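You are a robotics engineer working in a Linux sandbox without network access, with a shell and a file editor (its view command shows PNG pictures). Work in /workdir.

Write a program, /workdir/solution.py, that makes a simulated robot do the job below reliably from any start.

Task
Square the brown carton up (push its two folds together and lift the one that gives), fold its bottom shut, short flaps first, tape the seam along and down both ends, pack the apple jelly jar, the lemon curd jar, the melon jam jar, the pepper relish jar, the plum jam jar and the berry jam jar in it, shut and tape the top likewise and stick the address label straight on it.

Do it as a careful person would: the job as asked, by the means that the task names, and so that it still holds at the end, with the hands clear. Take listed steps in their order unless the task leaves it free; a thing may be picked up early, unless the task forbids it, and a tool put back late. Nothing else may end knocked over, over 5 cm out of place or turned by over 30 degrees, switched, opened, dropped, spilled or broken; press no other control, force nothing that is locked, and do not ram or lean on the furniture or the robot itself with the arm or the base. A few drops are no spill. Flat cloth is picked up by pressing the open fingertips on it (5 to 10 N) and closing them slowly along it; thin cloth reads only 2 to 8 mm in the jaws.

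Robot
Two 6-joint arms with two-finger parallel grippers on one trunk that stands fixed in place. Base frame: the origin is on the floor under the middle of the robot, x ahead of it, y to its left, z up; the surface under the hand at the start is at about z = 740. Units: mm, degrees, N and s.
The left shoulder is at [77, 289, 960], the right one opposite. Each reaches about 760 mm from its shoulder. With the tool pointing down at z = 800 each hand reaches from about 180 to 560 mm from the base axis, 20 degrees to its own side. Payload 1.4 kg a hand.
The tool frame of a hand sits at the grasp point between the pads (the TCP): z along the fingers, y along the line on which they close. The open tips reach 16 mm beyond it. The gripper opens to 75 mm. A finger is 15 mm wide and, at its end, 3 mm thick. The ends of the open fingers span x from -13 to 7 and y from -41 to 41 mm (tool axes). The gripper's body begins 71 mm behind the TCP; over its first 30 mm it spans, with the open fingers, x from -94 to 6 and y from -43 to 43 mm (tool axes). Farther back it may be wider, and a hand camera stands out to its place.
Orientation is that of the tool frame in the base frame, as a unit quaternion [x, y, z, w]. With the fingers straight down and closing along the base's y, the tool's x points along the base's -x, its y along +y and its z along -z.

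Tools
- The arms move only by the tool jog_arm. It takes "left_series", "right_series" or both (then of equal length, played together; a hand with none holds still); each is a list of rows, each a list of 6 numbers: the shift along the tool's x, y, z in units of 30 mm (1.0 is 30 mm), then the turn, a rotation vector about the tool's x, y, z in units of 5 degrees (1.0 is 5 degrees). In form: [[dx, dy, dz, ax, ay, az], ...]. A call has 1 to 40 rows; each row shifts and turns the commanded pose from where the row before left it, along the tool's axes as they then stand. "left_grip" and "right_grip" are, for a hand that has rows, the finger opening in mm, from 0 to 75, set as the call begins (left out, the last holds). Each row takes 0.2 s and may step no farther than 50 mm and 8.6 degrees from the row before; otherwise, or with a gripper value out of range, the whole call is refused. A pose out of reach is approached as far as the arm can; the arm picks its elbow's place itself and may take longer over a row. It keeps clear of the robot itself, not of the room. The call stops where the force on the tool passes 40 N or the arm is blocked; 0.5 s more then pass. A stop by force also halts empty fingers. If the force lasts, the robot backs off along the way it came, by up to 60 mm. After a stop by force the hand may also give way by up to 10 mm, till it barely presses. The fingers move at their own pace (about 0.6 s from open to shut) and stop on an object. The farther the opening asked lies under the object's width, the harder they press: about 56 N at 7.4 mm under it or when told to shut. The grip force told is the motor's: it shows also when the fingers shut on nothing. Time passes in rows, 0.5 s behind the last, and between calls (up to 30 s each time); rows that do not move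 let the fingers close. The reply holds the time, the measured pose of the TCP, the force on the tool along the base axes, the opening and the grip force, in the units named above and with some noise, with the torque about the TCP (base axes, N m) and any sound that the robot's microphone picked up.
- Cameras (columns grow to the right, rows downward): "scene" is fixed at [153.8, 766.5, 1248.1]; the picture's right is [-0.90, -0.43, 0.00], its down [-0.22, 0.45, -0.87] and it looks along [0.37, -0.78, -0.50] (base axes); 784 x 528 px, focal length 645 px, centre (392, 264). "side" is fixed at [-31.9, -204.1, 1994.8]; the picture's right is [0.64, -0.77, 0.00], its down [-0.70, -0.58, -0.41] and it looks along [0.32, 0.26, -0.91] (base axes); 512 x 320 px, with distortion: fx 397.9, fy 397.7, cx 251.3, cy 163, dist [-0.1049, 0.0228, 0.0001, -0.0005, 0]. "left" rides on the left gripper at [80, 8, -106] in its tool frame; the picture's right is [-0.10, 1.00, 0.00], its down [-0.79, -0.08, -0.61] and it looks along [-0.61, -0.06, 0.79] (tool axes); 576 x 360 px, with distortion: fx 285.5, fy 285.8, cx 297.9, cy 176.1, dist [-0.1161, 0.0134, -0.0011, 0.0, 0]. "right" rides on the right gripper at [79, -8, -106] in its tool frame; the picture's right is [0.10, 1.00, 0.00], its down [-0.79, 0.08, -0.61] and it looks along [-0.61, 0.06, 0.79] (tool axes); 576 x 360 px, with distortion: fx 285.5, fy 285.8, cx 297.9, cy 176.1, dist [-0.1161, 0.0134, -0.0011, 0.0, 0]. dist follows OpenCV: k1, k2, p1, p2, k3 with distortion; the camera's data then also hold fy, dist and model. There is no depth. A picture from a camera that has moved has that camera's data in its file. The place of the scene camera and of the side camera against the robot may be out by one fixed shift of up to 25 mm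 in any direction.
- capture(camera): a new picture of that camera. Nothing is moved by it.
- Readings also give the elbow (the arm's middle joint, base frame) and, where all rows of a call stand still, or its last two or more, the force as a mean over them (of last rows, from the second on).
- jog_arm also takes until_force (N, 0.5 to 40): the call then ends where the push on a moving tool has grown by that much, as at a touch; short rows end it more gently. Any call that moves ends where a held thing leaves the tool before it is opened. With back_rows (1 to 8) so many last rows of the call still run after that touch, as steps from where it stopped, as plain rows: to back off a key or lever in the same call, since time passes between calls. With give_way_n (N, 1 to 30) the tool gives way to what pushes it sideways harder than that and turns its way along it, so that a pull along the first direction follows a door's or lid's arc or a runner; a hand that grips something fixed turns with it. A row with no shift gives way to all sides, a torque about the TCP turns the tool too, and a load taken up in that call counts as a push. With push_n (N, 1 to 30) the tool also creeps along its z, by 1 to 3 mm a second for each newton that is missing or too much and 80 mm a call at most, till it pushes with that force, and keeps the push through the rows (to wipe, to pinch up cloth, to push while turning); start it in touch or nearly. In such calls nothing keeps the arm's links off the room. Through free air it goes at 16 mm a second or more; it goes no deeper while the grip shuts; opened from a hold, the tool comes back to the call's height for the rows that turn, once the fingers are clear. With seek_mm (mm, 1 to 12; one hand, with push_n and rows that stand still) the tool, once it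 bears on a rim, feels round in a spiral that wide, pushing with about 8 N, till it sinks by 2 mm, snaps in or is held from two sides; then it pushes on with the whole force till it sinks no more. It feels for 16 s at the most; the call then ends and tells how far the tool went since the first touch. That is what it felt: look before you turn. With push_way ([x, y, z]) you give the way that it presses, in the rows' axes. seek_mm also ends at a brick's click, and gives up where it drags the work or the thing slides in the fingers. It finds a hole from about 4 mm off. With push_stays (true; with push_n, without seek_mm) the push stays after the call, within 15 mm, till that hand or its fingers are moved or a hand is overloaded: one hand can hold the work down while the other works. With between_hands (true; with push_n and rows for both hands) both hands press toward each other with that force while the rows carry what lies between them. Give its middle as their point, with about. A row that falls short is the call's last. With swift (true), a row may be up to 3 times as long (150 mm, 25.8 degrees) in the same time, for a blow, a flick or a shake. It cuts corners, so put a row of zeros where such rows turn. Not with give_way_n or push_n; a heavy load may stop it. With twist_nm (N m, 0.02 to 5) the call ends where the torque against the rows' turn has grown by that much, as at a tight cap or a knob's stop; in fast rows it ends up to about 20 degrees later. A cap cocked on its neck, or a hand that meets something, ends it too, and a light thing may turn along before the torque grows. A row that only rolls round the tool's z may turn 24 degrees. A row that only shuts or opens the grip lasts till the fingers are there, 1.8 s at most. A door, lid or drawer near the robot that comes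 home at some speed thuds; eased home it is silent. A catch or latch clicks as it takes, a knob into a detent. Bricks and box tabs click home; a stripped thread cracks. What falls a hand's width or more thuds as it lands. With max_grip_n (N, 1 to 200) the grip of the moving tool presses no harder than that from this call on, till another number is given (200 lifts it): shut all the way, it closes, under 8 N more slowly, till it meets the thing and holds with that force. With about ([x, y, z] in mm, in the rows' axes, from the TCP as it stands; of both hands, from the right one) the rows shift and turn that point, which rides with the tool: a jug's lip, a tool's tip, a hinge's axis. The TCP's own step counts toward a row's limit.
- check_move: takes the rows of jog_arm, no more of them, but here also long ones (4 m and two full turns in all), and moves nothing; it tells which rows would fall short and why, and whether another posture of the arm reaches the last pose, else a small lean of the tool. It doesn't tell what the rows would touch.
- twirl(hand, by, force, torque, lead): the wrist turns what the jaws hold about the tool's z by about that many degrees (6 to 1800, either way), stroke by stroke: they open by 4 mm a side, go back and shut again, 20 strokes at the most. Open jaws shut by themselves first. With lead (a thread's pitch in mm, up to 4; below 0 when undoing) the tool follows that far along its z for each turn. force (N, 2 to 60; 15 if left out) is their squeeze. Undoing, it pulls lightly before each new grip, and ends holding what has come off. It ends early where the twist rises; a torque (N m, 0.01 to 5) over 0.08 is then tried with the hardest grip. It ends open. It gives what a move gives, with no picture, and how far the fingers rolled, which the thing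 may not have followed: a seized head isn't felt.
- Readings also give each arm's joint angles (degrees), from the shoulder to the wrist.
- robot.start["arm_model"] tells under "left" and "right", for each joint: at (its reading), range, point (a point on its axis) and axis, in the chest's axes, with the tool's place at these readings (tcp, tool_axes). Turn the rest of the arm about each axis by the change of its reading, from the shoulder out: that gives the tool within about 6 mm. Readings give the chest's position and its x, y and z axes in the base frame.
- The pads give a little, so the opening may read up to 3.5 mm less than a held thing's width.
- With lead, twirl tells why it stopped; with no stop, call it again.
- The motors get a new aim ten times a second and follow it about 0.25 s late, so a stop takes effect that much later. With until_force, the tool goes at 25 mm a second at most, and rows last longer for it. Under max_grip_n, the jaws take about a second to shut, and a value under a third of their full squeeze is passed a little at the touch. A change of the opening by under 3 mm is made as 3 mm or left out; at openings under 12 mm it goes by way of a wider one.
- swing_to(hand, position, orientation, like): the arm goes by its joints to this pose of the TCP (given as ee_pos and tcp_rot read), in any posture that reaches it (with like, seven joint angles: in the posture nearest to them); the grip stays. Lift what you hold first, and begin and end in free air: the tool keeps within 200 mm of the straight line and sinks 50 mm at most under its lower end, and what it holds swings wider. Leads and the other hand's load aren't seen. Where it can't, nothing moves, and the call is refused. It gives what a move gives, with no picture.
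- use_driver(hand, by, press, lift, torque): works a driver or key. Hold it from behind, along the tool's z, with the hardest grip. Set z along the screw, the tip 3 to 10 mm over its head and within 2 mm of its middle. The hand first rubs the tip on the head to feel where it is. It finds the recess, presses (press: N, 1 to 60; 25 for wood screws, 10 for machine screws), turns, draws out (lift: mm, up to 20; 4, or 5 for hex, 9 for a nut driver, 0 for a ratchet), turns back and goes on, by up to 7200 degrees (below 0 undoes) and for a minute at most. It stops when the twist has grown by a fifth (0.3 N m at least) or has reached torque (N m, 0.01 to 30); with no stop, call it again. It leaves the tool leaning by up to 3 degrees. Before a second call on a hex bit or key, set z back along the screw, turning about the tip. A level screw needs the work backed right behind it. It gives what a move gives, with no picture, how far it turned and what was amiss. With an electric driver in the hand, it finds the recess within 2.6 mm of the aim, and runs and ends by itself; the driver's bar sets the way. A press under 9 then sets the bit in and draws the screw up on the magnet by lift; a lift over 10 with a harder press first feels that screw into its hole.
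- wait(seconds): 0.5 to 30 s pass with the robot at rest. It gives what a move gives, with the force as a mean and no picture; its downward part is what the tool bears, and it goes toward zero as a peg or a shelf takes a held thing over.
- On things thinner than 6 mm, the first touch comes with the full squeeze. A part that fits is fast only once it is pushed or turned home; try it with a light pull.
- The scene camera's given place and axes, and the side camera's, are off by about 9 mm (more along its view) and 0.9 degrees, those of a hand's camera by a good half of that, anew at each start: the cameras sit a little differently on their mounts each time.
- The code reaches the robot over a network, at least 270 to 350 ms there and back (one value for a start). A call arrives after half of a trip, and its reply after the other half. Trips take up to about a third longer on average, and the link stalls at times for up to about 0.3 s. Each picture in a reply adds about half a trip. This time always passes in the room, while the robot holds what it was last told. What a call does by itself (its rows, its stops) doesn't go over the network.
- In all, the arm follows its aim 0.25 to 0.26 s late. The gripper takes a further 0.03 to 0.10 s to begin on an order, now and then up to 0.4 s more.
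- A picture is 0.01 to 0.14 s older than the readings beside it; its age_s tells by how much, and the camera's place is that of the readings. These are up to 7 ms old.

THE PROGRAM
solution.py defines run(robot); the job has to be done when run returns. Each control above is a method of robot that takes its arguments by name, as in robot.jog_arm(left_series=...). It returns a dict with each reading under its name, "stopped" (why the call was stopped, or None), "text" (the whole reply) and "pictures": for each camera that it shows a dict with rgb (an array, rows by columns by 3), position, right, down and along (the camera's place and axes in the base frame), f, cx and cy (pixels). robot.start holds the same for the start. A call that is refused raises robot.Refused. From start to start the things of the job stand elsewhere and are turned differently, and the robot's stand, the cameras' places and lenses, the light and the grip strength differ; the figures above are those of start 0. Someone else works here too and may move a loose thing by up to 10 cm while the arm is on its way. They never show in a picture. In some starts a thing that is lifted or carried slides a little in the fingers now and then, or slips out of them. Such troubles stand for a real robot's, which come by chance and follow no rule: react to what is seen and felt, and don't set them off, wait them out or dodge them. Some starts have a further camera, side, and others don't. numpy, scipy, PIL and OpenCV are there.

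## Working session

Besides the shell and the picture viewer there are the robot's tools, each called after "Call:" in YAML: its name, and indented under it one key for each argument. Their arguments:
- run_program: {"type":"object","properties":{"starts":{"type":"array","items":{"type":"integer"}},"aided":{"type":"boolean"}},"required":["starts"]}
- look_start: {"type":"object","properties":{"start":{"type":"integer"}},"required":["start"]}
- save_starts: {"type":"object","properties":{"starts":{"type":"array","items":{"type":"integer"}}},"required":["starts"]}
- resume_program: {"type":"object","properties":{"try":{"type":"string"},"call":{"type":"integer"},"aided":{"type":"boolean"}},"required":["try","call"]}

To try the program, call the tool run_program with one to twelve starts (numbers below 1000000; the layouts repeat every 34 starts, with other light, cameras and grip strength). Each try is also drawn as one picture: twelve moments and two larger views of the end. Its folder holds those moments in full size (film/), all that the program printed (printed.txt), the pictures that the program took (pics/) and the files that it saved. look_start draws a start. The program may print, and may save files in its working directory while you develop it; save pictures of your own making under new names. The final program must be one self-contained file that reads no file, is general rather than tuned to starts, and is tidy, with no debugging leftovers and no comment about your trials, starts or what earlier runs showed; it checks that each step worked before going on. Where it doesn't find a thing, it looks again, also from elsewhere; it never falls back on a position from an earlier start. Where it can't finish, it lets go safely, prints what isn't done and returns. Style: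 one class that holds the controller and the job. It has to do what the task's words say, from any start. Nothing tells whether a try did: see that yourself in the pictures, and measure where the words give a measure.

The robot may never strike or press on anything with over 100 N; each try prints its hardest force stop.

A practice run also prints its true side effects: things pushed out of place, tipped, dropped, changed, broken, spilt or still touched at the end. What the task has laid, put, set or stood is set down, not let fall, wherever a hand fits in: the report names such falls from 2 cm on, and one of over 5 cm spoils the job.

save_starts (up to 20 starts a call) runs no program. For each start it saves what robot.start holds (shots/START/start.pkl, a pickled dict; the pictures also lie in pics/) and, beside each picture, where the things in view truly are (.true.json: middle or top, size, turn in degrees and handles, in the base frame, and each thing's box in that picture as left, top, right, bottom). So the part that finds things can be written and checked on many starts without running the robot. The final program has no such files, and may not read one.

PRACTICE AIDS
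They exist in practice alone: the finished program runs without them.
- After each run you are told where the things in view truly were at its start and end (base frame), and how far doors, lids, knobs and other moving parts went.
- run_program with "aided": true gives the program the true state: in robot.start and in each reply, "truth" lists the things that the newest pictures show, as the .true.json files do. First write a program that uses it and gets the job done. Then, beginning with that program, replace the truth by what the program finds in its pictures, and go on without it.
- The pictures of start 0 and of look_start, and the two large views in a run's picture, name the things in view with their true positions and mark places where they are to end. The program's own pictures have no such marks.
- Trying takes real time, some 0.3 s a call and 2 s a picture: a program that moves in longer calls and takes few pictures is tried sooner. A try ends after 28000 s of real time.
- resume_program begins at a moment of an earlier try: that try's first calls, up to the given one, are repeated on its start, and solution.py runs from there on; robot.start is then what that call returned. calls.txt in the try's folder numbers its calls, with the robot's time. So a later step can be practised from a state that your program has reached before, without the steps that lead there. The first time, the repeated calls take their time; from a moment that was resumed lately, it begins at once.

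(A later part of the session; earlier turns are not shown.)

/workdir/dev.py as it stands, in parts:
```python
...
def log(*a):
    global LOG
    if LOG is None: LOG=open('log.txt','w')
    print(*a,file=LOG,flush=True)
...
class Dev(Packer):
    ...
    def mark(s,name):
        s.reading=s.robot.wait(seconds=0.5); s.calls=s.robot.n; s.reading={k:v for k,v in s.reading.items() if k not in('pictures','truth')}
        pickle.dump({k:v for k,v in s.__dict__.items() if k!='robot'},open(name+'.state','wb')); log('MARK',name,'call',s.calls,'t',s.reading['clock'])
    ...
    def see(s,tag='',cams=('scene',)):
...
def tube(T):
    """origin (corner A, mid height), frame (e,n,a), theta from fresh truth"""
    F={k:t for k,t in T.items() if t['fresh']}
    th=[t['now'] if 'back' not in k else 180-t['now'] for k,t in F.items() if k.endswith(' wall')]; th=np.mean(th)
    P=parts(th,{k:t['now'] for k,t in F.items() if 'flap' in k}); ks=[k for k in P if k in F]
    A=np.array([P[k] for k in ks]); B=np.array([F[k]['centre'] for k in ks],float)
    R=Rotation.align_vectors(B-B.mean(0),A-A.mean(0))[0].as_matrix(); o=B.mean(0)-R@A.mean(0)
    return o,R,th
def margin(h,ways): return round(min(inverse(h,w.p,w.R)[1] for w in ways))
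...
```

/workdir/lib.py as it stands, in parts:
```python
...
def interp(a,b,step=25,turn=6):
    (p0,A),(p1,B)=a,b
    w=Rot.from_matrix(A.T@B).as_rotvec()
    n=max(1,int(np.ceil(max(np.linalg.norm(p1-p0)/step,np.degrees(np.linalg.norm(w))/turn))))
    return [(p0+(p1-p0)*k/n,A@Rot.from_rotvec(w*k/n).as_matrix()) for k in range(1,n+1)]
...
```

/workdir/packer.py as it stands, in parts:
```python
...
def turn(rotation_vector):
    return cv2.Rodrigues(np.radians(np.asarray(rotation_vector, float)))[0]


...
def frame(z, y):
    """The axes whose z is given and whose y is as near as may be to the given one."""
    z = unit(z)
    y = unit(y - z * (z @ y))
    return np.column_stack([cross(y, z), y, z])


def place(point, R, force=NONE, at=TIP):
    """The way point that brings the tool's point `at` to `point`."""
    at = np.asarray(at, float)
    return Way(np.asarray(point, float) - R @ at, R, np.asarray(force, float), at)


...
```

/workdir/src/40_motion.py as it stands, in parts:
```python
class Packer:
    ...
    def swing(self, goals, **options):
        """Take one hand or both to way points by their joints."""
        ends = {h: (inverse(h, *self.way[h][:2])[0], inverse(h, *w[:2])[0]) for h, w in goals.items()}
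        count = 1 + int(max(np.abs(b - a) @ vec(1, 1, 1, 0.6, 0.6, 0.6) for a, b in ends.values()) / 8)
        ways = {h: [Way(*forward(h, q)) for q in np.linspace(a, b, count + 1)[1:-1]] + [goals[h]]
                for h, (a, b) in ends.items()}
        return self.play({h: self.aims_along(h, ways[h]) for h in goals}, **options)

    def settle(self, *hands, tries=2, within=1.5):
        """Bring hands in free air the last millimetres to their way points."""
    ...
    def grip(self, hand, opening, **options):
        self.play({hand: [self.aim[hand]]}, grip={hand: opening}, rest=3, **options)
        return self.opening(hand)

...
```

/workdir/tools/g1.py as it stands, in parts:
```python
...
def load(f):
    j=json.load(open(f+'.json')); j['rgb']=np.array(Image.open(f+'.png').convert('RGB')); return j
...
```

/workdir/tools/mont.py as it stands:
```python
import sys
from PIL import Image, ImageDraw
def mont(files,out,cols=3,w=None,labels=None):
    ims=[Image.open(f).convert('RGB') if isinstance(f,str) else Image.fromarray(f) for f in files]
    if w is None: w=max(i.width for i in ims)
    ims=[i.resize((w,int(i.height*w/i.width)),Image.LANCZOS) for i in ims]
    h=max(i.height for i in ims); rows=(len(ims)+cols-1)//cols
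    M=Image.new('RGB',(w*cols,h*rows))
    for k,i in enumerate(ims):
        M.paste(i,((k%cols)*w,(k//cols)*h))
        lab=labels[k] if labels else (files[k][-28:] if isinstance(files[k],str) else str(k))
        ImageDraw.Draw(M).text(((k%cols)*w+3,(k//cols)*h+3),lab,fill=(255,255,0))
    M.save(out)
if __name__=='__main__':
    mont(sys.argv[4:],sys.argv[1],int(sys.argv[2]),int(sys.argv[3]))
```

```bash
cd /workdir; cat src/40_motion.py; cat dev.py
```

```text
class Packer:
    """The controller of both arms and the packing job."""

    class Failed(Exception):
        """A step that could not be done."""

    def __init__(self, robot):
        self.robot = robot
        self.reading = robot.start
        self.error = {h: np.zeros(len(ERROR_SPREAD)) for h in HANDS}
        self.load = {h: (0.0, NONE) for h in HANDS}
        self.sense = {h: np.zeros(6) for h in HANDS}
        self.trim = {h: np.zeros(6) for h in HANDS}
        self.holding = None
        self.aim, self.meant, self.way = {}, {}, {}
        for hand in HANDS:
            self.resync(hand)

    # ------------------------------------------------------------ where the hands are

    def joints(self, hand):
        R = Rotation.from_quat(self.reading[hand + "_tcp_rot"]).as_matrix()
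        return inverse(hand, np.array(self.reading[hand + "_ee_pos"]), R)[0]

    def opening(self, hand):
        return self.reading[hand + "_opening"]

    def burden(self, hand, q, force=NONE, at=TIP):
        """Joint torques for what the hand carries and for the force that it exerts."""
        weight, centre = self.load[hand]
        return torques(hand, q, weight * Z, centre) + torques(hand, q, force, at)

    def pose(self, hand):
        """The TCP's true pose, as far as it is known."""
        q, way = self.joints(hand), self.way.get(hand)
        effort = self.burden(hand, q, way.force, way.at) if way else np.zeros(6)
        return true_pose(hand, q - FLEX * effort, self.sense[hand], weight_torques(hand, q), self.error[hand])

    def point(self, hand, at=TIP):
        p, R = self.pose(hand)
        return p + R @ at

    def resync(self, hand):
        """After a call that fell short the arm's aim is where it stands."""
        self.aim[hand] = self.meant[hand] = self.joints(hand)
        self.trim[hand] = np.zeros(6)
        self.way.pop(hand, None)
        self.way[hand] = Way(*self.pose(hand))

    def solve(self, hand, way):
        """The joint readings at which the hand truly is at a way point, and their margin."""
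        error = self.error[hand]
        q, margin = inverse(hand, way.p - error[BASE], way.R)
        q = q - error[OFFSET] - error[SAG] * weight_torques(hand, q)
        return q + FLEX * self.burden(hand, q, way.force, way.at), margin

    # ------------------------------------------------------------ moving

    def aims_along(self, hand, ways):
        """Joint aims that make up for the arm's give and friction along a path."""
        aims = []
        for way in ways:
            q, _ = self.solve(hand, way)
            step = (q - self.meant[hand]) / 0.25
            self.sense[hand] = np.clip(self.sense[hand] + step, -1, 1)
            self.meant[hand], self.way[hand] = q, way
            lead = GIVE * self.burden(hand, q, way.force, way.at) + (FRICTION + PLAY) * self.sense[hand]
            aims.append(np.clip(q + lead + self.trim[hand], LOW + 0.5, HIGH - 0.5))
        return aims

    def rows(self, hand, start, aims):
        p, R = forward(hand, start)
        rows = []
        for q in aims:
            p1, R1 = forward(hand, q)
            rows.append(np.r_[R.T @ (p1 - p) / 30, turn_of(R.T @ R1) / 5])
            p, R = p1, R1
        return np.array(rows)

    def play(self, aims, grip=None, rest=1, creep=None, **options):
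        """Run series of joint aims; False where the robot stopped short. With creep no call goes
        farther than that, so that a hand may bear on something that does not yield."""
        series = {h: [self.aim[h]] for h in aims}
        travel = [0.0]
        for k in range(max(len(a) for a in aims.values()) + rest):
            goal = {h: a[min(k, len(a) - 1)] for h, a in aims.items()}
            sizes = np.array([self.rows(h, series[h][-1], [goal[h]])[0] for h in aims])
            shift, swing = np.linalg.norm(sizes.reshape(-1, 2, 3), axis=2).max(0) * (30, 5)
            count = 1 + int(max(shift / (creep / 2 if creep else 45), swing / 8))
            travel += [max(shift, 2.5 * swing) / count] * count
            for h in aims:
                series[h] += list(np.linspace(series[h][-1], goal[h], count + 1)[1:])
        first = 1
        while first < len(travel):
            count = int(np.clip((np.cumsum(travel[first:]) <= (creep or np.inf)).sum(), 1, 40))
            call = dict(options)
            for h in aims:
                part = series[h][first:first + count]
                call[h + "_series"] = self.rows(h, self.aim[h], part).tolist()
                if grip and h in grip:
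                    call[h + "_grip"] = float(grip[h])
                self.aim[h] = part[-1]
            self.reading = self.robot.jog_arm(**call)
            why = self.reading["stopped"] or ""
            if "held thing left" in why and not self.holding:
                first += int(re.search(r"row (\d+)", why)[1]) - 1
                self.aim.update({h: self.joints(h) for h in aims})
                return self.play({h: series[h][first:] for h in aims}, grip, 0, creep, **options)
            if why or "out of reach" in self.reading["text"]:
                for h in aims:
                    self.resync(h)
                return False
            first += count
        return True

    def move(self, paths, step=20, swing=5, **options):
        """Take one hand or both along straight pieces through way points, in step."""
        fine = {h: [self.way[h]] for h in paths}
        for k in range(max(len(p) for p in paths.values())):
            legs = {h: (fine[h][-1], p[min(k, len(p) - 1)]) for h, p in paths.items()}
            count = 1 + int(max(max(np.linalg.norm(b.p - a.p) / step,
                                    np.linalg.norm(turn_of(a.R.T @ b.R)) / swing,
                                    np.linalg.norm(b.force - a.force) / 3) for a, b in legs.values()))
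            for h, (a, b) in legs.items():
                fine[h] += [blend(a, b, (i + 1) / count) for i in range(count)]
        return self.play({h: self.aims_along(h, fine[h][1:]) for h in paths}, **options)

    def swing(self, goals, **options):
        """Take one hand or both to way points by their joints."""
        ends = {h: (inverse(h, *self.way[h][:2])[0], inverse(h, *w[:2])[0]) for h, w in goals.items()}
        count = 1 + int(max(np.abs(b - a) @ vec(1, 1, 1, 0.6, 0.6, 0.6) for a, b in ends.values()) / 8)
        ways = {h: [Way(*forward(h, q)) for q in np.linspace(a, b, count + 1)[1:-1]] + [goals[h]]
                for h, (a, b) in ends.items()}
        return self.play({h: self.aims_along(h, ways[h]) for h in goals}, **options)

    def settle(self, *hands, tries=2, within=1.5):
        """Bring hands in free air the last millimetres to their way points."""
        for _ in range(tries):
            aims = {}
            for h in hands:
                way, q = self.way[h], self.joints(h)
                p, R = self.pose(h)
                if np.linalg.norm(p + R @ way.at - way.p - way.R @ way.at) < within:
                    continue
                short = np.clip(self.meant[h] + PLAY * self.sense[h] - q, -5, 5)
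                short[np.abs(short) < 0.12] = 0
                sense = np.where(short == 0, self.sense[h], np.sign(short))
                self.trim[h] = np.clip(self.trim[h] + 0.4 * short, -3, 3)
                aims[h] = [self.aim[h] + short + 0.8 * FRICTION * (sense - self.sense[h])]
                self.sense[h] = sense
            if not aims:
                break
            self.play(aims, rest=2)

    def go(self, hand, *ways, grip=None, exact=False, **options):
        done = self.move({hand: ways}, grip=None if grip is None else {hand: grip},
                         rest=2 if exact else 1, **options)
        if done and exact:
            self.settle(hand)
        return done

    def grip(self, hand, opening, **options):
        self.play({hand: [self.aim[hand]]}, grip={hand: opening}, rest=3, **options)
        return self.opening(hand)

    def shifted(self, hand, by, force=NONE):
        way = self.way[hand]
        return Way(way.p + by, way.R, np.asarray(force, float), way.at)

import sys,glob,pickle,os; sys.path.insert(0,'/workdir')
from packer import *
import packer
np.set_printoptions(precision=1,suppress=True,linewidth=200)
LOG=None
def log(*a):
    global LOG
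    if LOG is None: LOG=open('log.txt','w')
    print(*a,file=LOG,flush=True)
def gunR(az,lam):
    m=rz(az)[:,0]; gx=-(Z*cos(lam)+m*sin(lam)); gy=-m*cos(lam)+Z*sin(lam)
    return np.column_stack([gx,gy,cross(gx,gy)])
def gun_true(T,R0):
    t=T['red tape gun']; c=np.array(t['centre']); hd=np.array(t['handles'][0])-c
    def res(w):
        R=turn(w)@R0; a=t['yaw']
        return np.r_[R@[-93.8,-16.9,0]-hd,(np.degrees(np.arccos(R[2,2]))-t['tilt'])*1.5,(R[1,0]*cos(a)-R[0,0]*sin(a))*100,w/50]
    R=turn(least_squares(res,np.zeros(3),diff_step=None,x_scale=1).x)@R0
    return c+R@[141.5,-50.5,0],R
class Counter:
    def __init__(s,robot): s.r=robot; s.n=0
    def __getattr__(s,k):
        
        if k=='spy': return None
        f=getattr(s.r,k)
        if k in('start','Refused'): return f
        def g(*a,**kw):
            s.n+=1; r=f(*a,**kw)
            if k=='jog_arm' and getattr(s,'spy',None): s.spy(kw,r)
            return r
        return g
class Abort(Exception): pass
def safe(f):
    def run(robot):
        try: f(robot)
        except Abort: pass
    return run
class Dev(Packer):
    verbose=False; strict=True; holding=None
    def __init__(s,robot,state=None):
        robot=Counter(robot); s.T={}
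        if state:
            s.__dict__.update(pickle.load(open('/workdir/runs/'+state+'.state','rb'))); robot.n=s.calls; s.robot=robot
            if 'left_ee_pos' in robot.start:
                log('resumed',state,'drift',[np.array(robot.start[h+'_ee_pos'])-s.reading[h+'_ee_pos'] for h in HANDS])
        else: super().__init__(robot)
    def spy(s,kw,r):
        s.reading=r
        for h in HANDS:
            if h+'_series' in kw:
                q=s.joints(h); p0,R0=forward(h,s.aim[h]); p1,R1=forward(h,q); rows=np.array(kw[h+'_series'])
                log('   ',s.robot.n,h[0],len(rows),'cmd',round(np.linalg.norm(rows[:,:3].sum(0))*30),'lag',round(np.linalg.norm(p0-p1)),round(np.linalg.norm(turn_of(R0.T@R1))),s.aim[h]-q,'p',p1,'F',np.array(r[h+'_ft_force']),r['clock'])
    def mark(s,name):
        s.reading=s.robot.wait(seconds=0.5); s.calls=s.robot.n; s.reading={k:v for k,v in s.reading.items() if k not in('pictures','truth')}
        pickle.dump({k:v for k,v in s.__dict__.items() if k!='robot'},open(name+'.state','wb')); log('MARK',name,'call',s.calls,'t',s.reading['clock'])
    def play(s,aims,*a,**k):
        w={h:s.way[h] for h in aims}; ok=super().play(aims,*a,**k)
        ex=[l for l in s.reading['text'].split('\n') if l and not l.startswith(('clock','left_','right_','chest','left joints','right joints','stops so far','stopped in'))]
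        if s.verbose:
            for h in aims: log(f"  t={s.reading['clock']} {h[0]} at={s.point(h,w[h].at)} err={s.point(h,w[h].at)-w[h].p-w[h].R@w[h].at} F={np.array(s.reading[h+'_ft_force'])} op={s.opening(h)}")
        if ex or not ok: log('   !!',s.robot.n,(s.reading['stopped'] or '')[:90],ex)
        if not ok and s.strict and not k.get('until_force'): s.see('ABORT'); raise Abort()
        return ok
    def solve(s,h,w):
        q,m=super().solve(h,w)
        if m<0 and s.robot.n!=getattr(s,'_w',0): s._w=s.robot.n; log('   UNREACH',h,w.p,q,round(m))
        return q,m
    def cap(s,*cs):
        for c in cs:
            r=s.robot.capture(camera=c); s.pic=r['pictures'][c]
            for t in r.get('truth',[]): s.T[t['name']]=dict(t,fresh=True)
    def see(s,tag='',cams=('scene',)):
        for t in s.T.values(): t['fresh']=False
        s.cap(*cams); o=[]
        for k,t in sorted(s.T.items()):
            if not t['fresh']: continue
            if 'carton' in k and 'leaflet' not in k:
                n=''.join(w[0] for w in k[13:].split())
                if 'now' in t: o.append(f"{n}={t['now']:.0f}")
                elif not n: o.append(f"root={t['centre']} yaw={t['yaw']} tilt={t['tilt']}")
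                elif n!='i': o.append(str(t))
            elif not any(w in k for w in('jar','label','gun','leaflet')): o.append(str(t))
        log('T',tag,*o)
    def start0(s):
        s.error['left'][OFFSET]=[.38,.26,.28,.16,-.11,-.98]; s.error['left'][SAG]=[0,0,.28,.07,.2,0]; s.error['left'][BASE]=[13.8,6.4,10.8]
        s.error['right'][OFFSET]=[.03,.16,.97,-.86,.33,-2.1]; s.error['right'][SAG]=[0,0,-.13,.35,.76,0]
        for h in HANDS: s.resync(h)
def parts(th,fl):
    e,n,a=np.eye(3); s=cos(th)*e+sin(th)*n; si=sin(th)*e-cos(th)*n
    W={'front':(105*e,n,89,51.5),'back':(105*e+150*s,-n,89,51.5),'left':(75*s,si,85,47.5),'right':(210*e+75*s,-si,85,47.5)}
    o={}
    for k,(c,inn,far,h) in W.items():
        o['brown carton'+('' if k=='front' else f' {k} wall')]=c
        for end,sg in(('bottom',1),('top',-1)):
            nm=f'brown carton {k} {end} flap'; f=fl.get(nm,0); o[nm]=c+sg*a*(h+(far-h)*cos(f))+inn*(far-h)*sin(f)
    return o
def tube(T):
    """origin (corner A, mid height), frame (e,n,a), theta from fresh truth"""
    F={k:t for k,t in T.items() if t['fresh']}
    th=[t['now'] if 'back' not in k else 180-t['now'] for k,t in F.items() if k.endswith(' wall')]; th=np.mean(th)
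    P=parts(th,{k:t['now'] for k,t in F.items() if 'flap' in k}); ks=[k for k in P if k in F]
    A=np.array([P[k] for k in ks]); B=np.array([F[k]['centre'] for k in ks],float)
    R=Rotation.align_vectors(B-B.mean(0),A-A.mean(0))[0].as_matrix(); o=B.mean(0)-R@A.mean(0)
    return o,R,th
def margin(h,ways): return round(min(inverse(h,w.p,w.R)[1] for w in ways))
def fresh(robot):
    r=robot.wait(seconds=0.5)
    for h in HANDS: r=robot.swing_to(hand=h,position=r[h+'_ee_pos'],orientation=r[h+'_tcp_rot']) if not globals().__setitem__('_a'+h,(r[h+'_ee_pos'],r[h+'_tcp_rot'])) else 0
    d=Dev(robot); d.reading=r; d.start0(); d.error['left'][BASE][2]=2.
    for h in HANDS:
        p,q=globals()['_a'+h]; d.aim[h]=inverse(h,np.array(p),Rotation.from_quat(q).as_matrix())[0]
    return d
```

```bash
cd /workdir; cat exp1.py; cat tmp/stand.py; cat solution.py
```

```text
from dev import *
L,R=HANDS
def tl(h,t,x=380): return rx(-SIDE[h]*t)@ry(-np.interp(x,[400,520],[0,25]))@DOWN
def feel(d,hands,force,tries=3):
    """press with force, re-anchoring on the measured point"""
    for i in range(tries):
        ws={}
        for h in hands:
            w=d.way[h]; f=np.array(force[h],float); u=unit(f); p=w.p+w.R@w.at
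            ws[h]=[place(p+u*((d.point(h,w.at)-p)@u),w.R,f,w.at)]
        d.move(ws,creep=16)
    return {h:d.point(h,d.way[h].at) for h in hands}
def opencarton(d,x,yA):
    y={L:yA,R:yA-360}; O={h:tl(h,18,x) for h in HANDS}
    d.swing({h:place([x,y[h]+SIDE[h]*14,815],O[h]) for h in HANDS},grip={L:0,R:0})
    d.move({h:[place([x,y[h]+SIDE[h]*14,755],O[h])] for h in HANDS},step=12); d.settle(L,R)
    d.move({h:[place([x,y[h]+SIDE[h]*14,740],O[h],[0,0,-3])] for h in HANDS},step=5)
    P=feel(d,HANDS,{h:[0,0,-3] for h in HANDS},2)
    for h in HANDS: d.error[h][BASE][2]+=740-P[h][2]; log(d.error[h][BASE])
    d.move({h:[place([x,y[h]+SIDE[h]*14,744],O[h]),place([x,y[h]+SIDE[h]*2,743],O[h],[0,-SIDE[h]*4,0])] for h in HANDS},step=4,creep=16)
    P=feel(d,HANDS,{h:[0,-SIDE[h]*5,0] for h in HANDS},1); y0={h:P[h][1] for h in HANDS}; log(y0)
    d.mark('touch'); d.robot.spy=d.spy
    def at(th,F):
        s=np.interp(th,[55,90],[0,70]); t=np.interp(th,[60,90],[18,34]); up=np.interp(th,[45,58],[0,12])
        return {L:[place([x,y0[L]-s-up*cos(th)/max(sin(th),.5),743+up],tl(L,t,x),[0,-F,0])],R:[place([x,y0[R]-s+150*(1-cos(th)),743+148*sin(th)-np.interp(th,[50,90],[0,14])],tl(R,np.interp(th,[50,90],[18,28]),x),[0,F,0])]}
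    for F,th in ((16,0),(16,10),(10,20),(6,35),(4,50),(3,58),(3,70),(3,80),(3,94)): d.move(at(th,F),step=5,creep=16 if th<25 else None); th>15 and d.see(th)
    w=d.way[R]; p=w.p+w.R@TIP
    d.move({R:[place(p+[0,-45,-5],w.R),place(p+[0,-110,-25],w.R),place(p+[0,-150,-25],w.R),place(p+[0,-150,60],w.R)],L:[d.shifted(L,[0,0,0]),d.shifted(L,[0,0,0]),d.shifted(L,[0,30,10]),d.shifted(L,[0,60,80])]},step=5); d.see('free')
def jarR(h,P,tilt,roll=0):
    v=P-shoulder(h); return rz(atan(v[1],v[0]))@ry(-tilt)@DOWN@rz(roll)
def movejar(d,h,P,Q,tilt,roll=0):
    P=vec(*P[:2],764); Q=vec(*Q[:2],766); O=jarR(h,P,tilt,roll); O2=jarR(h,Q,tilt,roll); at=vec(-3,0,4)
    d.swing({h:place(P+Z*80,O,at=at)},grip={h:75}); d.go(h,place(P+Z*45,O,at=at),exact=True); d.go(h,place(P,O,at=at),step=10)
    log('jar',d.grip(h,40),d.reading[h+'_grasp_force']); d.holding=h; f0=np.array(d.reading[h+'_ft_force'])
    d.load[h]=(1.2,at); d.go(h,place(P+Z*80,O,at=at)); log(f0,d.reading[h+'_ft_force'],d.pose(h)[0]-d.way[h].p)
    d.swing({h:place(Q+Z*80,O2,at=at)}); d.go(h,place(Q+Z*15,O2,at=at)); d.load[h]=(0,at); d.go(h,place(Q-Z*3,O2,at=at),step=5); d.holding=None
    d.grip(h,75); d.go(h,place(Q+Z*80,O2,at=at))
import sys; sys.path.insert(0,'/workdir')
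from exp1 import *
N0=43
@safe
def run(robot):
    d=fresh(robot); d.robot.n=N0+3; d.see('dragged')
    c=d.T['brown carton']['centre']; opencarton(d,c[0],c[1]+105)
    d.swing({R:place([330,-280,950],DOWN),L:place([330,380,950],DOWN)})
    d.see('lying',('scene','side')); o,F,th=tube(d.T); log(o,th); d.mark('lying'); h=R
    e,n,a=F.T; beta=30; droop=15
    P=o+150*(cos(th)*e+sin(th)*n)+75*e+a*(126-22)
    O=turn(-e*droop)@turn(Z*beta)@frame(-a,n*1.0)
    if O[:,0]@e<0: O=O@rz(180)
    at=vec(-3,0,8); log(P,margin(h,[place(P+a*50,O,at=at),place(P,O,at=at)]))
    d.swing({h:place(P+a*60+Z*70+e*40,O,at=at)},grip={h:40}); d.go(h,place(P+a*45,O,at=at),exact=True); d.go(h,place(P,O,at=at),step=8); d.see('around',('scene','right'))
    log(d.grip(h,0)); d.see('pinched'); d.holding=h
    P1=vec(460,20,740+251-22)
    for t in (.2,.4,.6,.8,1):
        d.go(h,place(P*(1-t)+P1*t+Z*(60*sin(180*t)+10*t),turn(-e*(90-droop)*t)@O,at=at),step=12); d.see(t)
    d.go(h,d.shifted(h,[0,0,-14]),step=5); d.see('down'); d.holding=None
    d.grip(h,30); d.go(h,d.shifted(h,-50*d.way[h].R[:,2])); d.see('standing',('scene','side')); log(*tube(d.T)); d.mark('standing')
import sys; sys.path.insert(0,'/workdir')
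from exp1 import *
@safe
def run(robot):
    d=Dev(robot,'034_start0/touch'); x=498; y0={h:d.point(h)[1] for h in HANDS}
    for tL,tR in ((18,18),(24,6),(8,6),(24,24)):
        def at(th,F): return {L:[place([x,y0[L],743],tl(L,tL,x),[0,-F,0])],R:[place([x,y0[R]+150-150*cos(th),743+148*sin(th)],tl(R,tR,x),[0,F,0])]}
        d.move(at(0,3),step=4)
        for F in (5,7,9,11,13):
            d.move(at(0,F),step=4); d.move(at(10,F),step=4); d.cap('scene'); th=d.T['brown carton left wall']['now']
            log(tL,tR,F,th,d.T['brown carton']['tilt'],d.reading['left_ft_force'],d.reading['right_ft_force'])
            if th>6: break
            d.move(at(0,F),step=4)
        d.move(at(0,2),step=4)
        if th>6:
            w=d.way[R]; d.go(R,d.shifted(R,[0,-15,0]),d.shifted(R,[0,-15,60]),place([x,y0[R]+100,800],w.R),place([x,y0[R]+100,752],w.R,[0,0,-5]),step=10); d.see('flat')
            d.go(R,place([x,y0[R]+100,800],w.R),place([x,y0[R]-15,800],w.R),place([x,y0[R]-15,745],w.R),step=10); d.move(at(0,3),step=4)
```

View /workdir/start0/pics/000_scene.png

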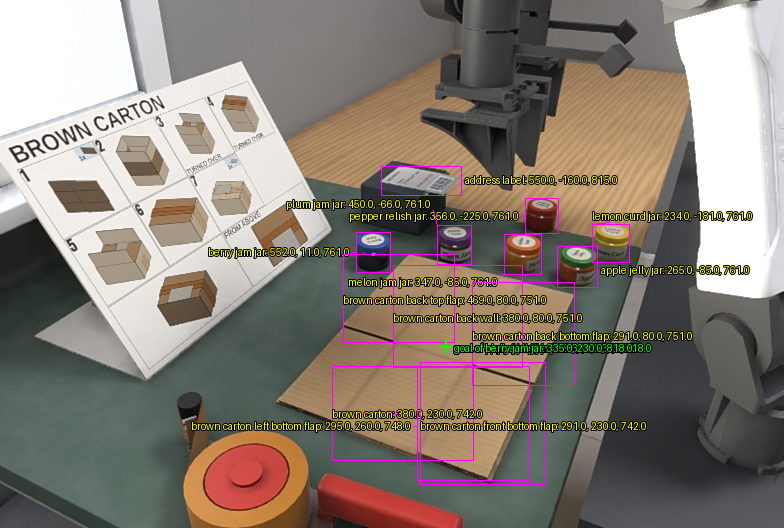

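```bash
cd /workdir; cat tools/last.sh; ls runs | tail -8; cat start0/pics/000_scene.true.json 2>/dev/null | head -50; ls start0/pics shots/0 shots/0/pics; python -c "
import json
for t in json.load(open('shots/0/pics/000_scene.true.json')): print(t)
" | cut -c1-300
```

```text
#!/bin/bash
# usage: last.sh cam cols width [first n]
R=$(ls -dt /workdir/runs/* | head -1); echo $R
[ -n "$NOLOG" ] || cut -c1-${W:-210} $R/log.txt
[ -n "$1" ] && python3 /workdir/tools/mont.py /workdir/tmp/m.png $2 $3 $(ls $R/pics/*_$1.png | grep -v /000_ | tail -${4:-16})
028_start0
029_start0
030_start0
031_start0
032_start0
033_start0
034_start0
035_start0
shots/0:
pics
start.pkl

shots/0/pics:
000_left.json
000_left.png
000_left.true.json
000_right.json
000_right.png
000_right.true.json
000_scene.json
000_scene.png
000_scene.true.json
000_side.json
000_side.png
000_side.true.json

start0/pics:
000_left.json
000_left.png
000_right.json
000_right.png
000_scene.json
000_scene.png
000_side.json
000_side.png
time_s
things
```

```bash
cd /workdir; python - <<'E'
import re
s=open('exp1.py').read()
s=s.replace("    d.mark('touch'); d.robot.spy=d.spy\n","")
s=s.replace("((16,0),(16,10),(10,20),(6,35)","((11.5,0),(11.5,10),(10,20),(6,35)")
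s=s.replace(",creep=16 if th<25 else None","").replace(",creep=16","")
open('exp1.py','w').write(s)
E
cp tmp/stand.py solution.py; python -c "
import json
for t in json.load(open('shots/0/pics/000_scene.true.json'))['things']: print(t)
" | cut -c1-330
```

```text
{'name': 'brown carton', 'centre': [380.0, 230.0, 742.0], 'size': [210.0, 101.0, 4.0], 'yaw': -90.0, 'tilt': 0, 'foot_top_z': [740.0, 743.0], 'box': [332, 366, 473, 460]}
{'name': 'apple jelly jar', 'centre': [265.0, -85.0, 761.0], 'size': [51.0, 51.0, 43.0], 'yaw': -99.0, 'tilt': 0, 'foot_top_z': [740.0, 783.0], 'box': [557, 246, 597, 287]}
{'name': 'brown carton inside', 'top': [335.0, 230.0, 818.0], 'size': [198.0, 138.0], 'yaw': -90.0}
{'name': 'lemon curd jar', 'centre': [234.0, -181.0, 761.0], 'size': [51.0, 51.0, 43.0], 'yaw': -174.0, 'tilt': 0, 'foot_top_z': [740.0, 783.0], 'box': [592, 224, 629, 262]}
{'name': 'melon jam jar', 'centre': [347.0, -85.0, 761.0], 'size': [51.0, 51.0, 43.0], 'yaw': -81.0, 'tilt': 0, 'foot_top_z': [740.0, 783.0], 'box': [504, 234, 541, 274]}
{'name': 'pepper relish jar', 'centre': [356.0, -225.0, 761.0], 'size': [51.0, 51.0, 43.0], 'yaw': -9.0, 'tilt': 0, 'foot_top_z': [740.0, 783.0], 'box': [525, 198, 558, 233]}
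{'name': 'plum jam jar', 'centre': [450.0, -66.0, 761.0], 'size': [51.0, 51.0, 43.0], 'yaw': -143.0, 'tilt': 0, 'foot_top_z': [740.0, 783.0], 'box': [437, 225, 471, 264]}
{'name': 'berry jam jar', 'centre': [552.0, 11.0, 761.0], 'size': [51.0, 51.0, 43.0], 'yaw': 52.0, 'tilt': 0, 'foot_top_z': [740.0, 783.0], 'box': [356, 232, 390, 272]}
{'name': 'address label', 'centre': [550.0, -160.0, 815.0], 'size': [76.0, 114.0, 0.0], 'yaw': -90.0, 'tilt': 0, 'foot_top_z': [814.0, 816.0], 'box': [381, 166, 461, 195]}
{'name': 'brown carton back bottom flap', 'centre': [291.0, 80.0, 751.0], 'handles': [[261.0, 46.0, 751.0]], 'moves': 'turns', 'axis': [0.0, -1.0, 0.0], 'pivot': [329.0, 80.0, 751.0], 'now': 0.0, 'shut_open': [90.0, 0.0], 'box': [472, 282, 574, 385]}
{'name': 'brown carton back wall', 'centre': [380.0, 80.0, 751.0], 'moves': 'turns', 'axis': [-1.0, 0.0, 0.0], 'pivot': [380.0, -25.0, 749.0], 'now': 178.0, 'shut_open': [90.0, 0.0], 'box': [393, 265, 522, 367]}
{'name': 'brown carton right bottom flap', 'centre': [295.0, 50.0, 744.0], 'handles': [[265.0, 74.0, 744.0]], 'moves': 'turns', 'axis': [0.0, 1.0, -0.03], 'pivot': [333.0, 50.0, 744.0], 'now': -0.0, 'shut_open': [90.0, 0.0]}
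{'name': 'brown carton right wall', 'centre': [380.0, 50.0, 744.0], 'moves': 'turns', 'axis': [-1.0, 0.0, 0.0], 'pivot': [380.0, 125.0, 743.0], 'now': 2.0, 'shut_open': [90.0, 0.0]}
{'name': 'brown carton front bottom flap', 'centre': [291.0, 230.0, 742.0], 'handles': [[261.0, 264.0, 742.0]], 'moves': 'turns', 'axis': [0.0, 1.0, 0.0], 'pivot': [329.0, 230.0, 742.0], 'now': 0.0, 'shut_open': [90.0, 0.0], 'box': [420, 362, 545, 484]}
{'name': 'brown carton back top flap', 'centre': [469.0, 80.0, 751.0], 'handles': [[499.0, 80.0, 751.0]], 'moves': 'turns', 'axis': [0.0, 1.0, 0.0], 'pivot': [431.0, 80.0, 751.0], 'now': 0.0, 'shut_open': [90.0, 0.0], 'box': [343, 254, 454, 342]}
{'name': 'brown carton left bottom flap', 'centre': [295.0, 260.0, 748.0], 'handles': [[265.0, 236.0, 749.0]], 'moves': 'turns', 'axis': [0.0, -1.0, 0.03], 'pivot': [333.0, 260.0, 748.0], 'now': 0.0, 'shut_open': [90.0, 0.0], 'box': [417, 366, 529, 480]}
```

Call:
resume_program:
  try: "032_start0"
  call: 43
  aided: true

```text
start 0: the program ran to its end; ended at 202 s after 61 calls; force stops 0; side effects: none; picture: runs/036_start0/film.png
truly, at the start (base frame, mm): brown carton middle [380.0, 230.0, 742.0], turned -90.0 degrees; apple jelly jar middle [265.0, -85.0, 761.0], turned -99.0 degrees; brown carton inside top [335.0, 230.0, 818.0], turned -90.0 degrees; lemon curd jar middle [234.0, -181.0, 761.0], turned -174.0 degrees; melon jam jar middle [347.0, -85.0, 761.0], turned -81.0 degrees; pepper relish jar middle [356.0, -225.0, 761.0], turned -9.0 degrees; plum jam jar middle [450.0, -66.0, 761.0], turned -143.0 degrees; berry jam jar middle [552.0, 11.0, 761.0], turned 52.0 degrees; address label middle [550.0, -160.0, 815.0], turned -90.0 degrees; brown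 carton back bottom flap middle [291.0, 80.0, 751.0], turned to 0.0 degrees (shut 90.0, open 0.0); brown carton back wall middle [380.0, 80.0, 751.0], turned to 178.0 degrees (shut 90.0, open 0.0); brown carton right bottom flap middle [295.0, 50.0, 744.0], turned to -0.0 degrees (shut 90.0, open 0.0); brown carton right wall middle [380.0, 50.0, 744.0], turned to 2.0 degrees (shut 90.0, open 0.0); brown carton front bottom flap middle [291.0, 230.0, 742.0], turned to 0.0 degrees (shut 90.0, open 0.0); brown carton back top flap middle [469.0, 80.0, 751.0], turned to 0.0 degrees (shut 90.0, open 0.0); brown carton left bottom flap middle [295.0, 260.0, 748.0], turned to 0.0 degrees (shut 90.0, open 0.0)
truly, at the end (base frame, mm): brown carton middle [347.0, 88.0, 866.0], turned -89.0 degrees; apple jelly jar middle [265.0, -85.0, 761.0], turned -99.0 degrees; brown carton inside top [424.0, 90.0, 911.0], turned -89.0 degrees; lemon curd jar middle [234.0, -181.0, 761.0], turned -174.0 degrees; melon jam jar middle [355.0, -401.0, 761.0], turned -136.0 degrees; pepper relish jar middle [356.0, -225.0, 761.0], turned -9.0 degrees; plum jam jar middle [454.0, -405.0, 761.0], turned 171.0 degrees; berry jam jar middle [556.0, -376.0, 761.0], turned 9.0 degrees; address label middle [550.0, -159.0, 815.0], turned -90.0 degrees; brown carton back bottom flap middle [461.0, -13.0, 955.0], turned to 0.0 degrees (shut 90.0, open 0.0); brown carton right bottom flap middle [405.0, -69.0, 951.0], turned to -0.0 degrees (shut 90.0, open 0.0); brown carton back wall middle [461.0, -13.0, 866.0], turned to 133.9 degrees (shut 90.0, open 0.0); brown carton front bottom flap middle [347.0, 88.0, 955.0], turned to 0.0 degrees (shut 90.0, open 0.0); brown carton left bottom flap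 middle [403.0, 144.0, 951.0], turned to 0.0 degrees (shut 90.0, open 0.0); brown carton right wall middle [405.0, -69.0, 866.0], turned to 46.1 degrees (shut 90.0, open 0.0); brown carton left wall middle [403.0, 144.0, 866.0], turned to 46.1 degrees (shut 90.0, open 0.0)
truly, parts that move: brown carton back bottom flap turns from 90 (shut) to 0 (open) degrees: 0 at the start, -9.5 to 2 on the way, 0 at the end; brown carton back wall turns from 90 (shut) to 0 (open) degrees: 178 at the start, 77.1 to 178 on the way, 133.9 at the end; brown carton right bottom flap turns from 90 (shut) to 0 (open) degrees: -0 at the start, -0 to -0 on the way, -0 at the end; brown carton right wall turns from 90 (shut) to 0 (open) degrees: 2 at the start, 2 to 102.9 on the way, 46.1 at the end; brown carton front bottom flap turns from 90 (shut) to 0 (open) degrees: 0 at the start, 0 to 0.1 on the way, 0 at the end; brown carton back top flap turns from 90 (shut) to 0 (open) degrees: 0 at the start, 0 to 0 on the way, 0 at the end; brown carton left bottom flap turns from 90 (shut) to 0 (open) degrees: 0 at the start, 0 to 0 on the way, 0 at the end; brown carton left wall turns from 90 (shut) to 0 (open) degrees: 2 at the start, 2 to 102.9 on the way, 46.1 at the end
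```

```bash
cd /workdir; W=200 tools/last.sh scene 4 390 16
```

```text
/workdir/runs/036_start0
T dragged root=[498.0, 215.0, 742.0] yaw=-89.0 tilt=0 bbf=0 bw=178 fbf=0 ftf=0 lbf=0 lw=2 rw=2
[13.8  6.4  0.2]
[ 0.   0.  -3.8]
{'left': np.float64(324.1093790406976), 'right': np.float64(-48.02301462249186)}
T 20 root=[501.0, 211.0, 742.0] yaw=-87.0 tilt=0 bw=154 lbf=0 ltf=0 lw=26 rbf=-0 rtf=-0 rw=26
T 35 root=[501.0, 210.0, 742.0] yaw=-87.0 tilt=0 bw=136 fbf=0 lbf=0 ltf=0 lw=44 rbf=-0 rw=44
T 50 root=[496.0, 203.0, 742.0] yaw=-88.0 tilt=0 bw=120 fbf=0 lbf=0 ltf=0 lw=60 rbf=-0 rw=60
T 58 root=[495.0, 194.0, 745.0] yaw=-87.0 tilt=2 bw=112 fbf=0 lbf=0 ltf=0 lw=68 rbf=-0 rw=68
T 70 root=[498.0, 180.0, 746.0] yaw=-87.0 tilt=2 bw=105 fbf=0 lbf=0 ltf=0 lw=75 rbf=-0 rw=75
T 80 root=[500.0, 158.0, 748.0] yaw=-87.0 tilt=3 bw=92 fbf=0 lbf=0 ltf=0 lw=88 rbf=-0 rw=88
T 94 root=[498.0, 139.0, 749.0] yaw=-88.0 tilt=4 bw=77 lbf=0 ltf=0 lw=103 rbf=-0 rtf=-0 rw=103
T free root=[499.0, 143.0, 742.0] yaw=-89.0 tilt=0 bbf=0 bw=134 lbf=0 ltf=0 lw=46 rw=46
T lying root=[499.0, 143.0, 742.0] yaw=-89.0 tilt=0 bbf=0 fbf=0 lbf=0 lw=46 rbf=-0
[497.  248.8 743.9] 46.0
MARK lying call 79 t 161.7
[396.4  67.6 851.6] 17
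T around root=[501.0, 148.0, 742.0] yaw=-91.0 tilt=0 bbf=0 btf=0 bw=134 fbf=0 lbf=0 lw=46 rbf=-0 rw=46
2.6
T pinched root=[499.0, 158.0, 748.0] yaw=-92.0 tilt=4 bbf=-10 btf=0 bw=142 fbf=0 lbf=0 lw=38 rbf=-0
T 0.2 root=[473.0, 149.0, 789.0] yaw=-92.0 tilt=23 bbf=-5 bw=142 fbf=0 lbf=0 lw=38 rbf=-0 rw=38
T 0.4 root=[442.0, 136.0, 820.0] yaw=-92.0 tilt=40 bbf=-4 bw=140 fbf=0 lbf=0 lw=40 rbf=-0 rw=40
T 0.6 root=[413.0, 123.0, 845.0] yaw=-92.0 tilt=55 bbf=-3 bw=138 fbf=0 lbf=0 lw=42 rbf=-0 rw=42
T 0.8 root=[385.0, 115.0, 861.0] yaw=-90.0 tilt=70 bbf=-3 bw=137 fbf=0 lbf=0 lw=43 rbf=-0 rw=43
   UNREACH right [460.1  13.4 984.4] [ 33.7  54.1  23.2  85.8  64.3 -51.3] 0
T 1 root=[357.0, 95.0, 871.0] yaw=-89.0 tilt=87 bbf=-2 bw=137 fbf=0 lbf=0 lw=43 rbf=-0 rw=43
T down root=[350.0, 97.0, 870.0] yaw=-89.0 tilt=92 bbf=2 bw=136 fbf=0 lbf=0 lw=44 rbf=-0 rw=44
   UNREACH right [460.6  -3.4 999.2] [ 31.9  54.7  18.1  91.   63.9 -53.1] -3
T standing root=[347.0, 88.0, 866.0] yaw=-89.0 tilt=90 bbf=0 bw=134 fbf=0 lbf=0 lw=46 rbf=-0 rw=46
[346.8 193.4 866. ] [[ 0.  1. -0.]
 [-1.  0. -0.]
 [-0.  0.  1.]] 46.099999999999994
MARK standing call 104 t 201.7
```

View /workdir/tmp/m.png

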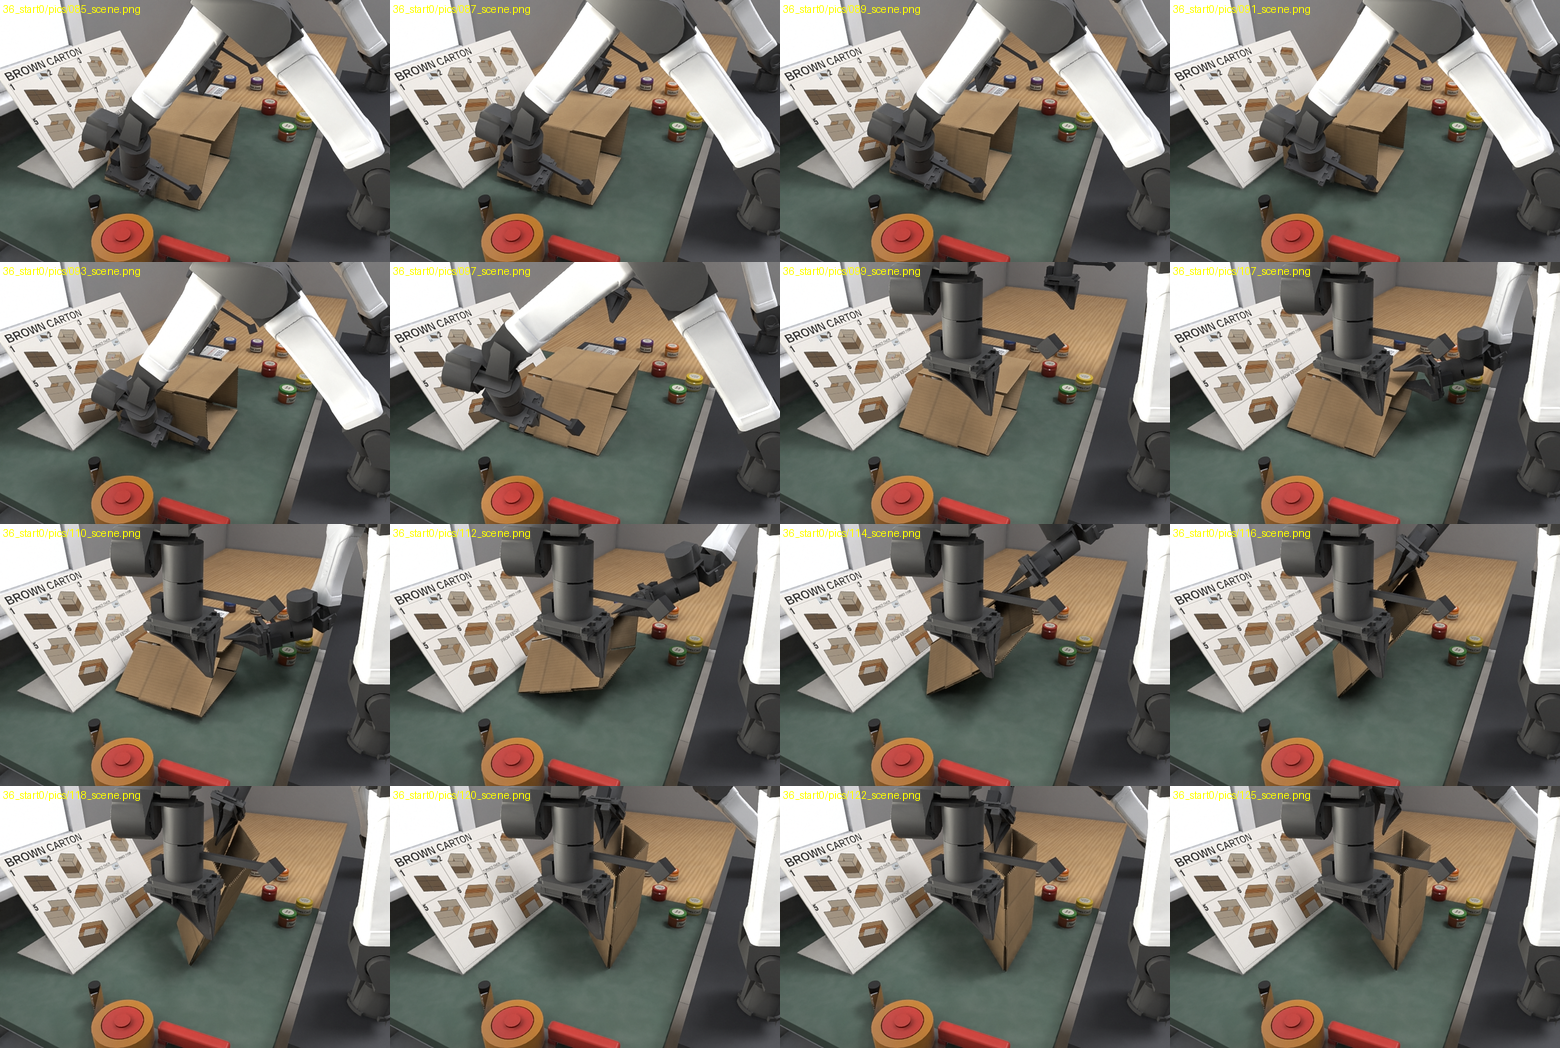

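```bash
cd /workdir
cat > solution.py <<'E'
import sys; sys.path.insert(0,'/workdir')
from exp1 import *
def lean(az,t,roll=0): return rz(az)@ry(-t)@DOWN@rz(roll)
@safe
def run(robot):
    d=Dev(robot,'036_start0/standing'); o,F,th=tube(d.T); e,n,a=F.T; at=vec(-3,0,8)
    d.go(R,place([400,-60,1030],lean(35,30)),place([370,-200,1020],lean(30,35)))
    P=o+e*35+a*(126-22); O=turn(n*-15)@frame(-a,n)
    if O[:,0]@e>0: O=O@rz(180)
    log(O[:,2],margin(L,[place(P+Z*50,O,at=at),place(P,O,at=at)]))
    d.swing({L:place(P+Z*50,O,at=at)},grip={L:40}); d.settle(L); d.go(L,place(P,O,at=at),step=10); log(d.grip(L,0)); d.see('pinch')
    B=o+210*e+a*47.5
    def tip(th,phi,r=55,off=0,F=0):
        s=cos(th)*e+sin(th)*n; inn=-(sin(th)*e-cos(th)*n)
        u=a*cos(phi)+inn*sin(phi); w=inn*cos(phi)-a*sin(phi)
        return place(B+s*115+u*r-w*(4+off),lean(np.interp(th,[45,90],[35,60]),np.interp(phi,[0,120],[45,30])),w*F)
    log(margin(R,[tip(t,0) for t in (46,60,90)]+[tip(90,p) for p in (45,90,120)]))
    d.swing({R:tip(th,0,off=30)},grip={R:0}); d.settle(R)
    for t,p,f in ((th,0,1),(60,5,1),(75,5,2),(88,5,3),(92,15,3),(92,30,3),(91,50,2),(90,70,2),(90,92,2)):
        d.go(R,tip(t,p,F=f),step=8); d.see((t,p)); 
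    d.mark('flap1')
    d.go(R,*[tip(90,p) for p in (80,60,40,20)],step=6); d.see('back')
    d.go(R,*[tip(90,p,F=2) for p in (40,60,80,100,120,130)],step=8); d.see('130')
    d.go(R,*[tip(90,p) for p in (110,90,80,60,40,20)],step=6); d.see('back')
    log(*tube(d.T))
E
```

```text
(no output)
```

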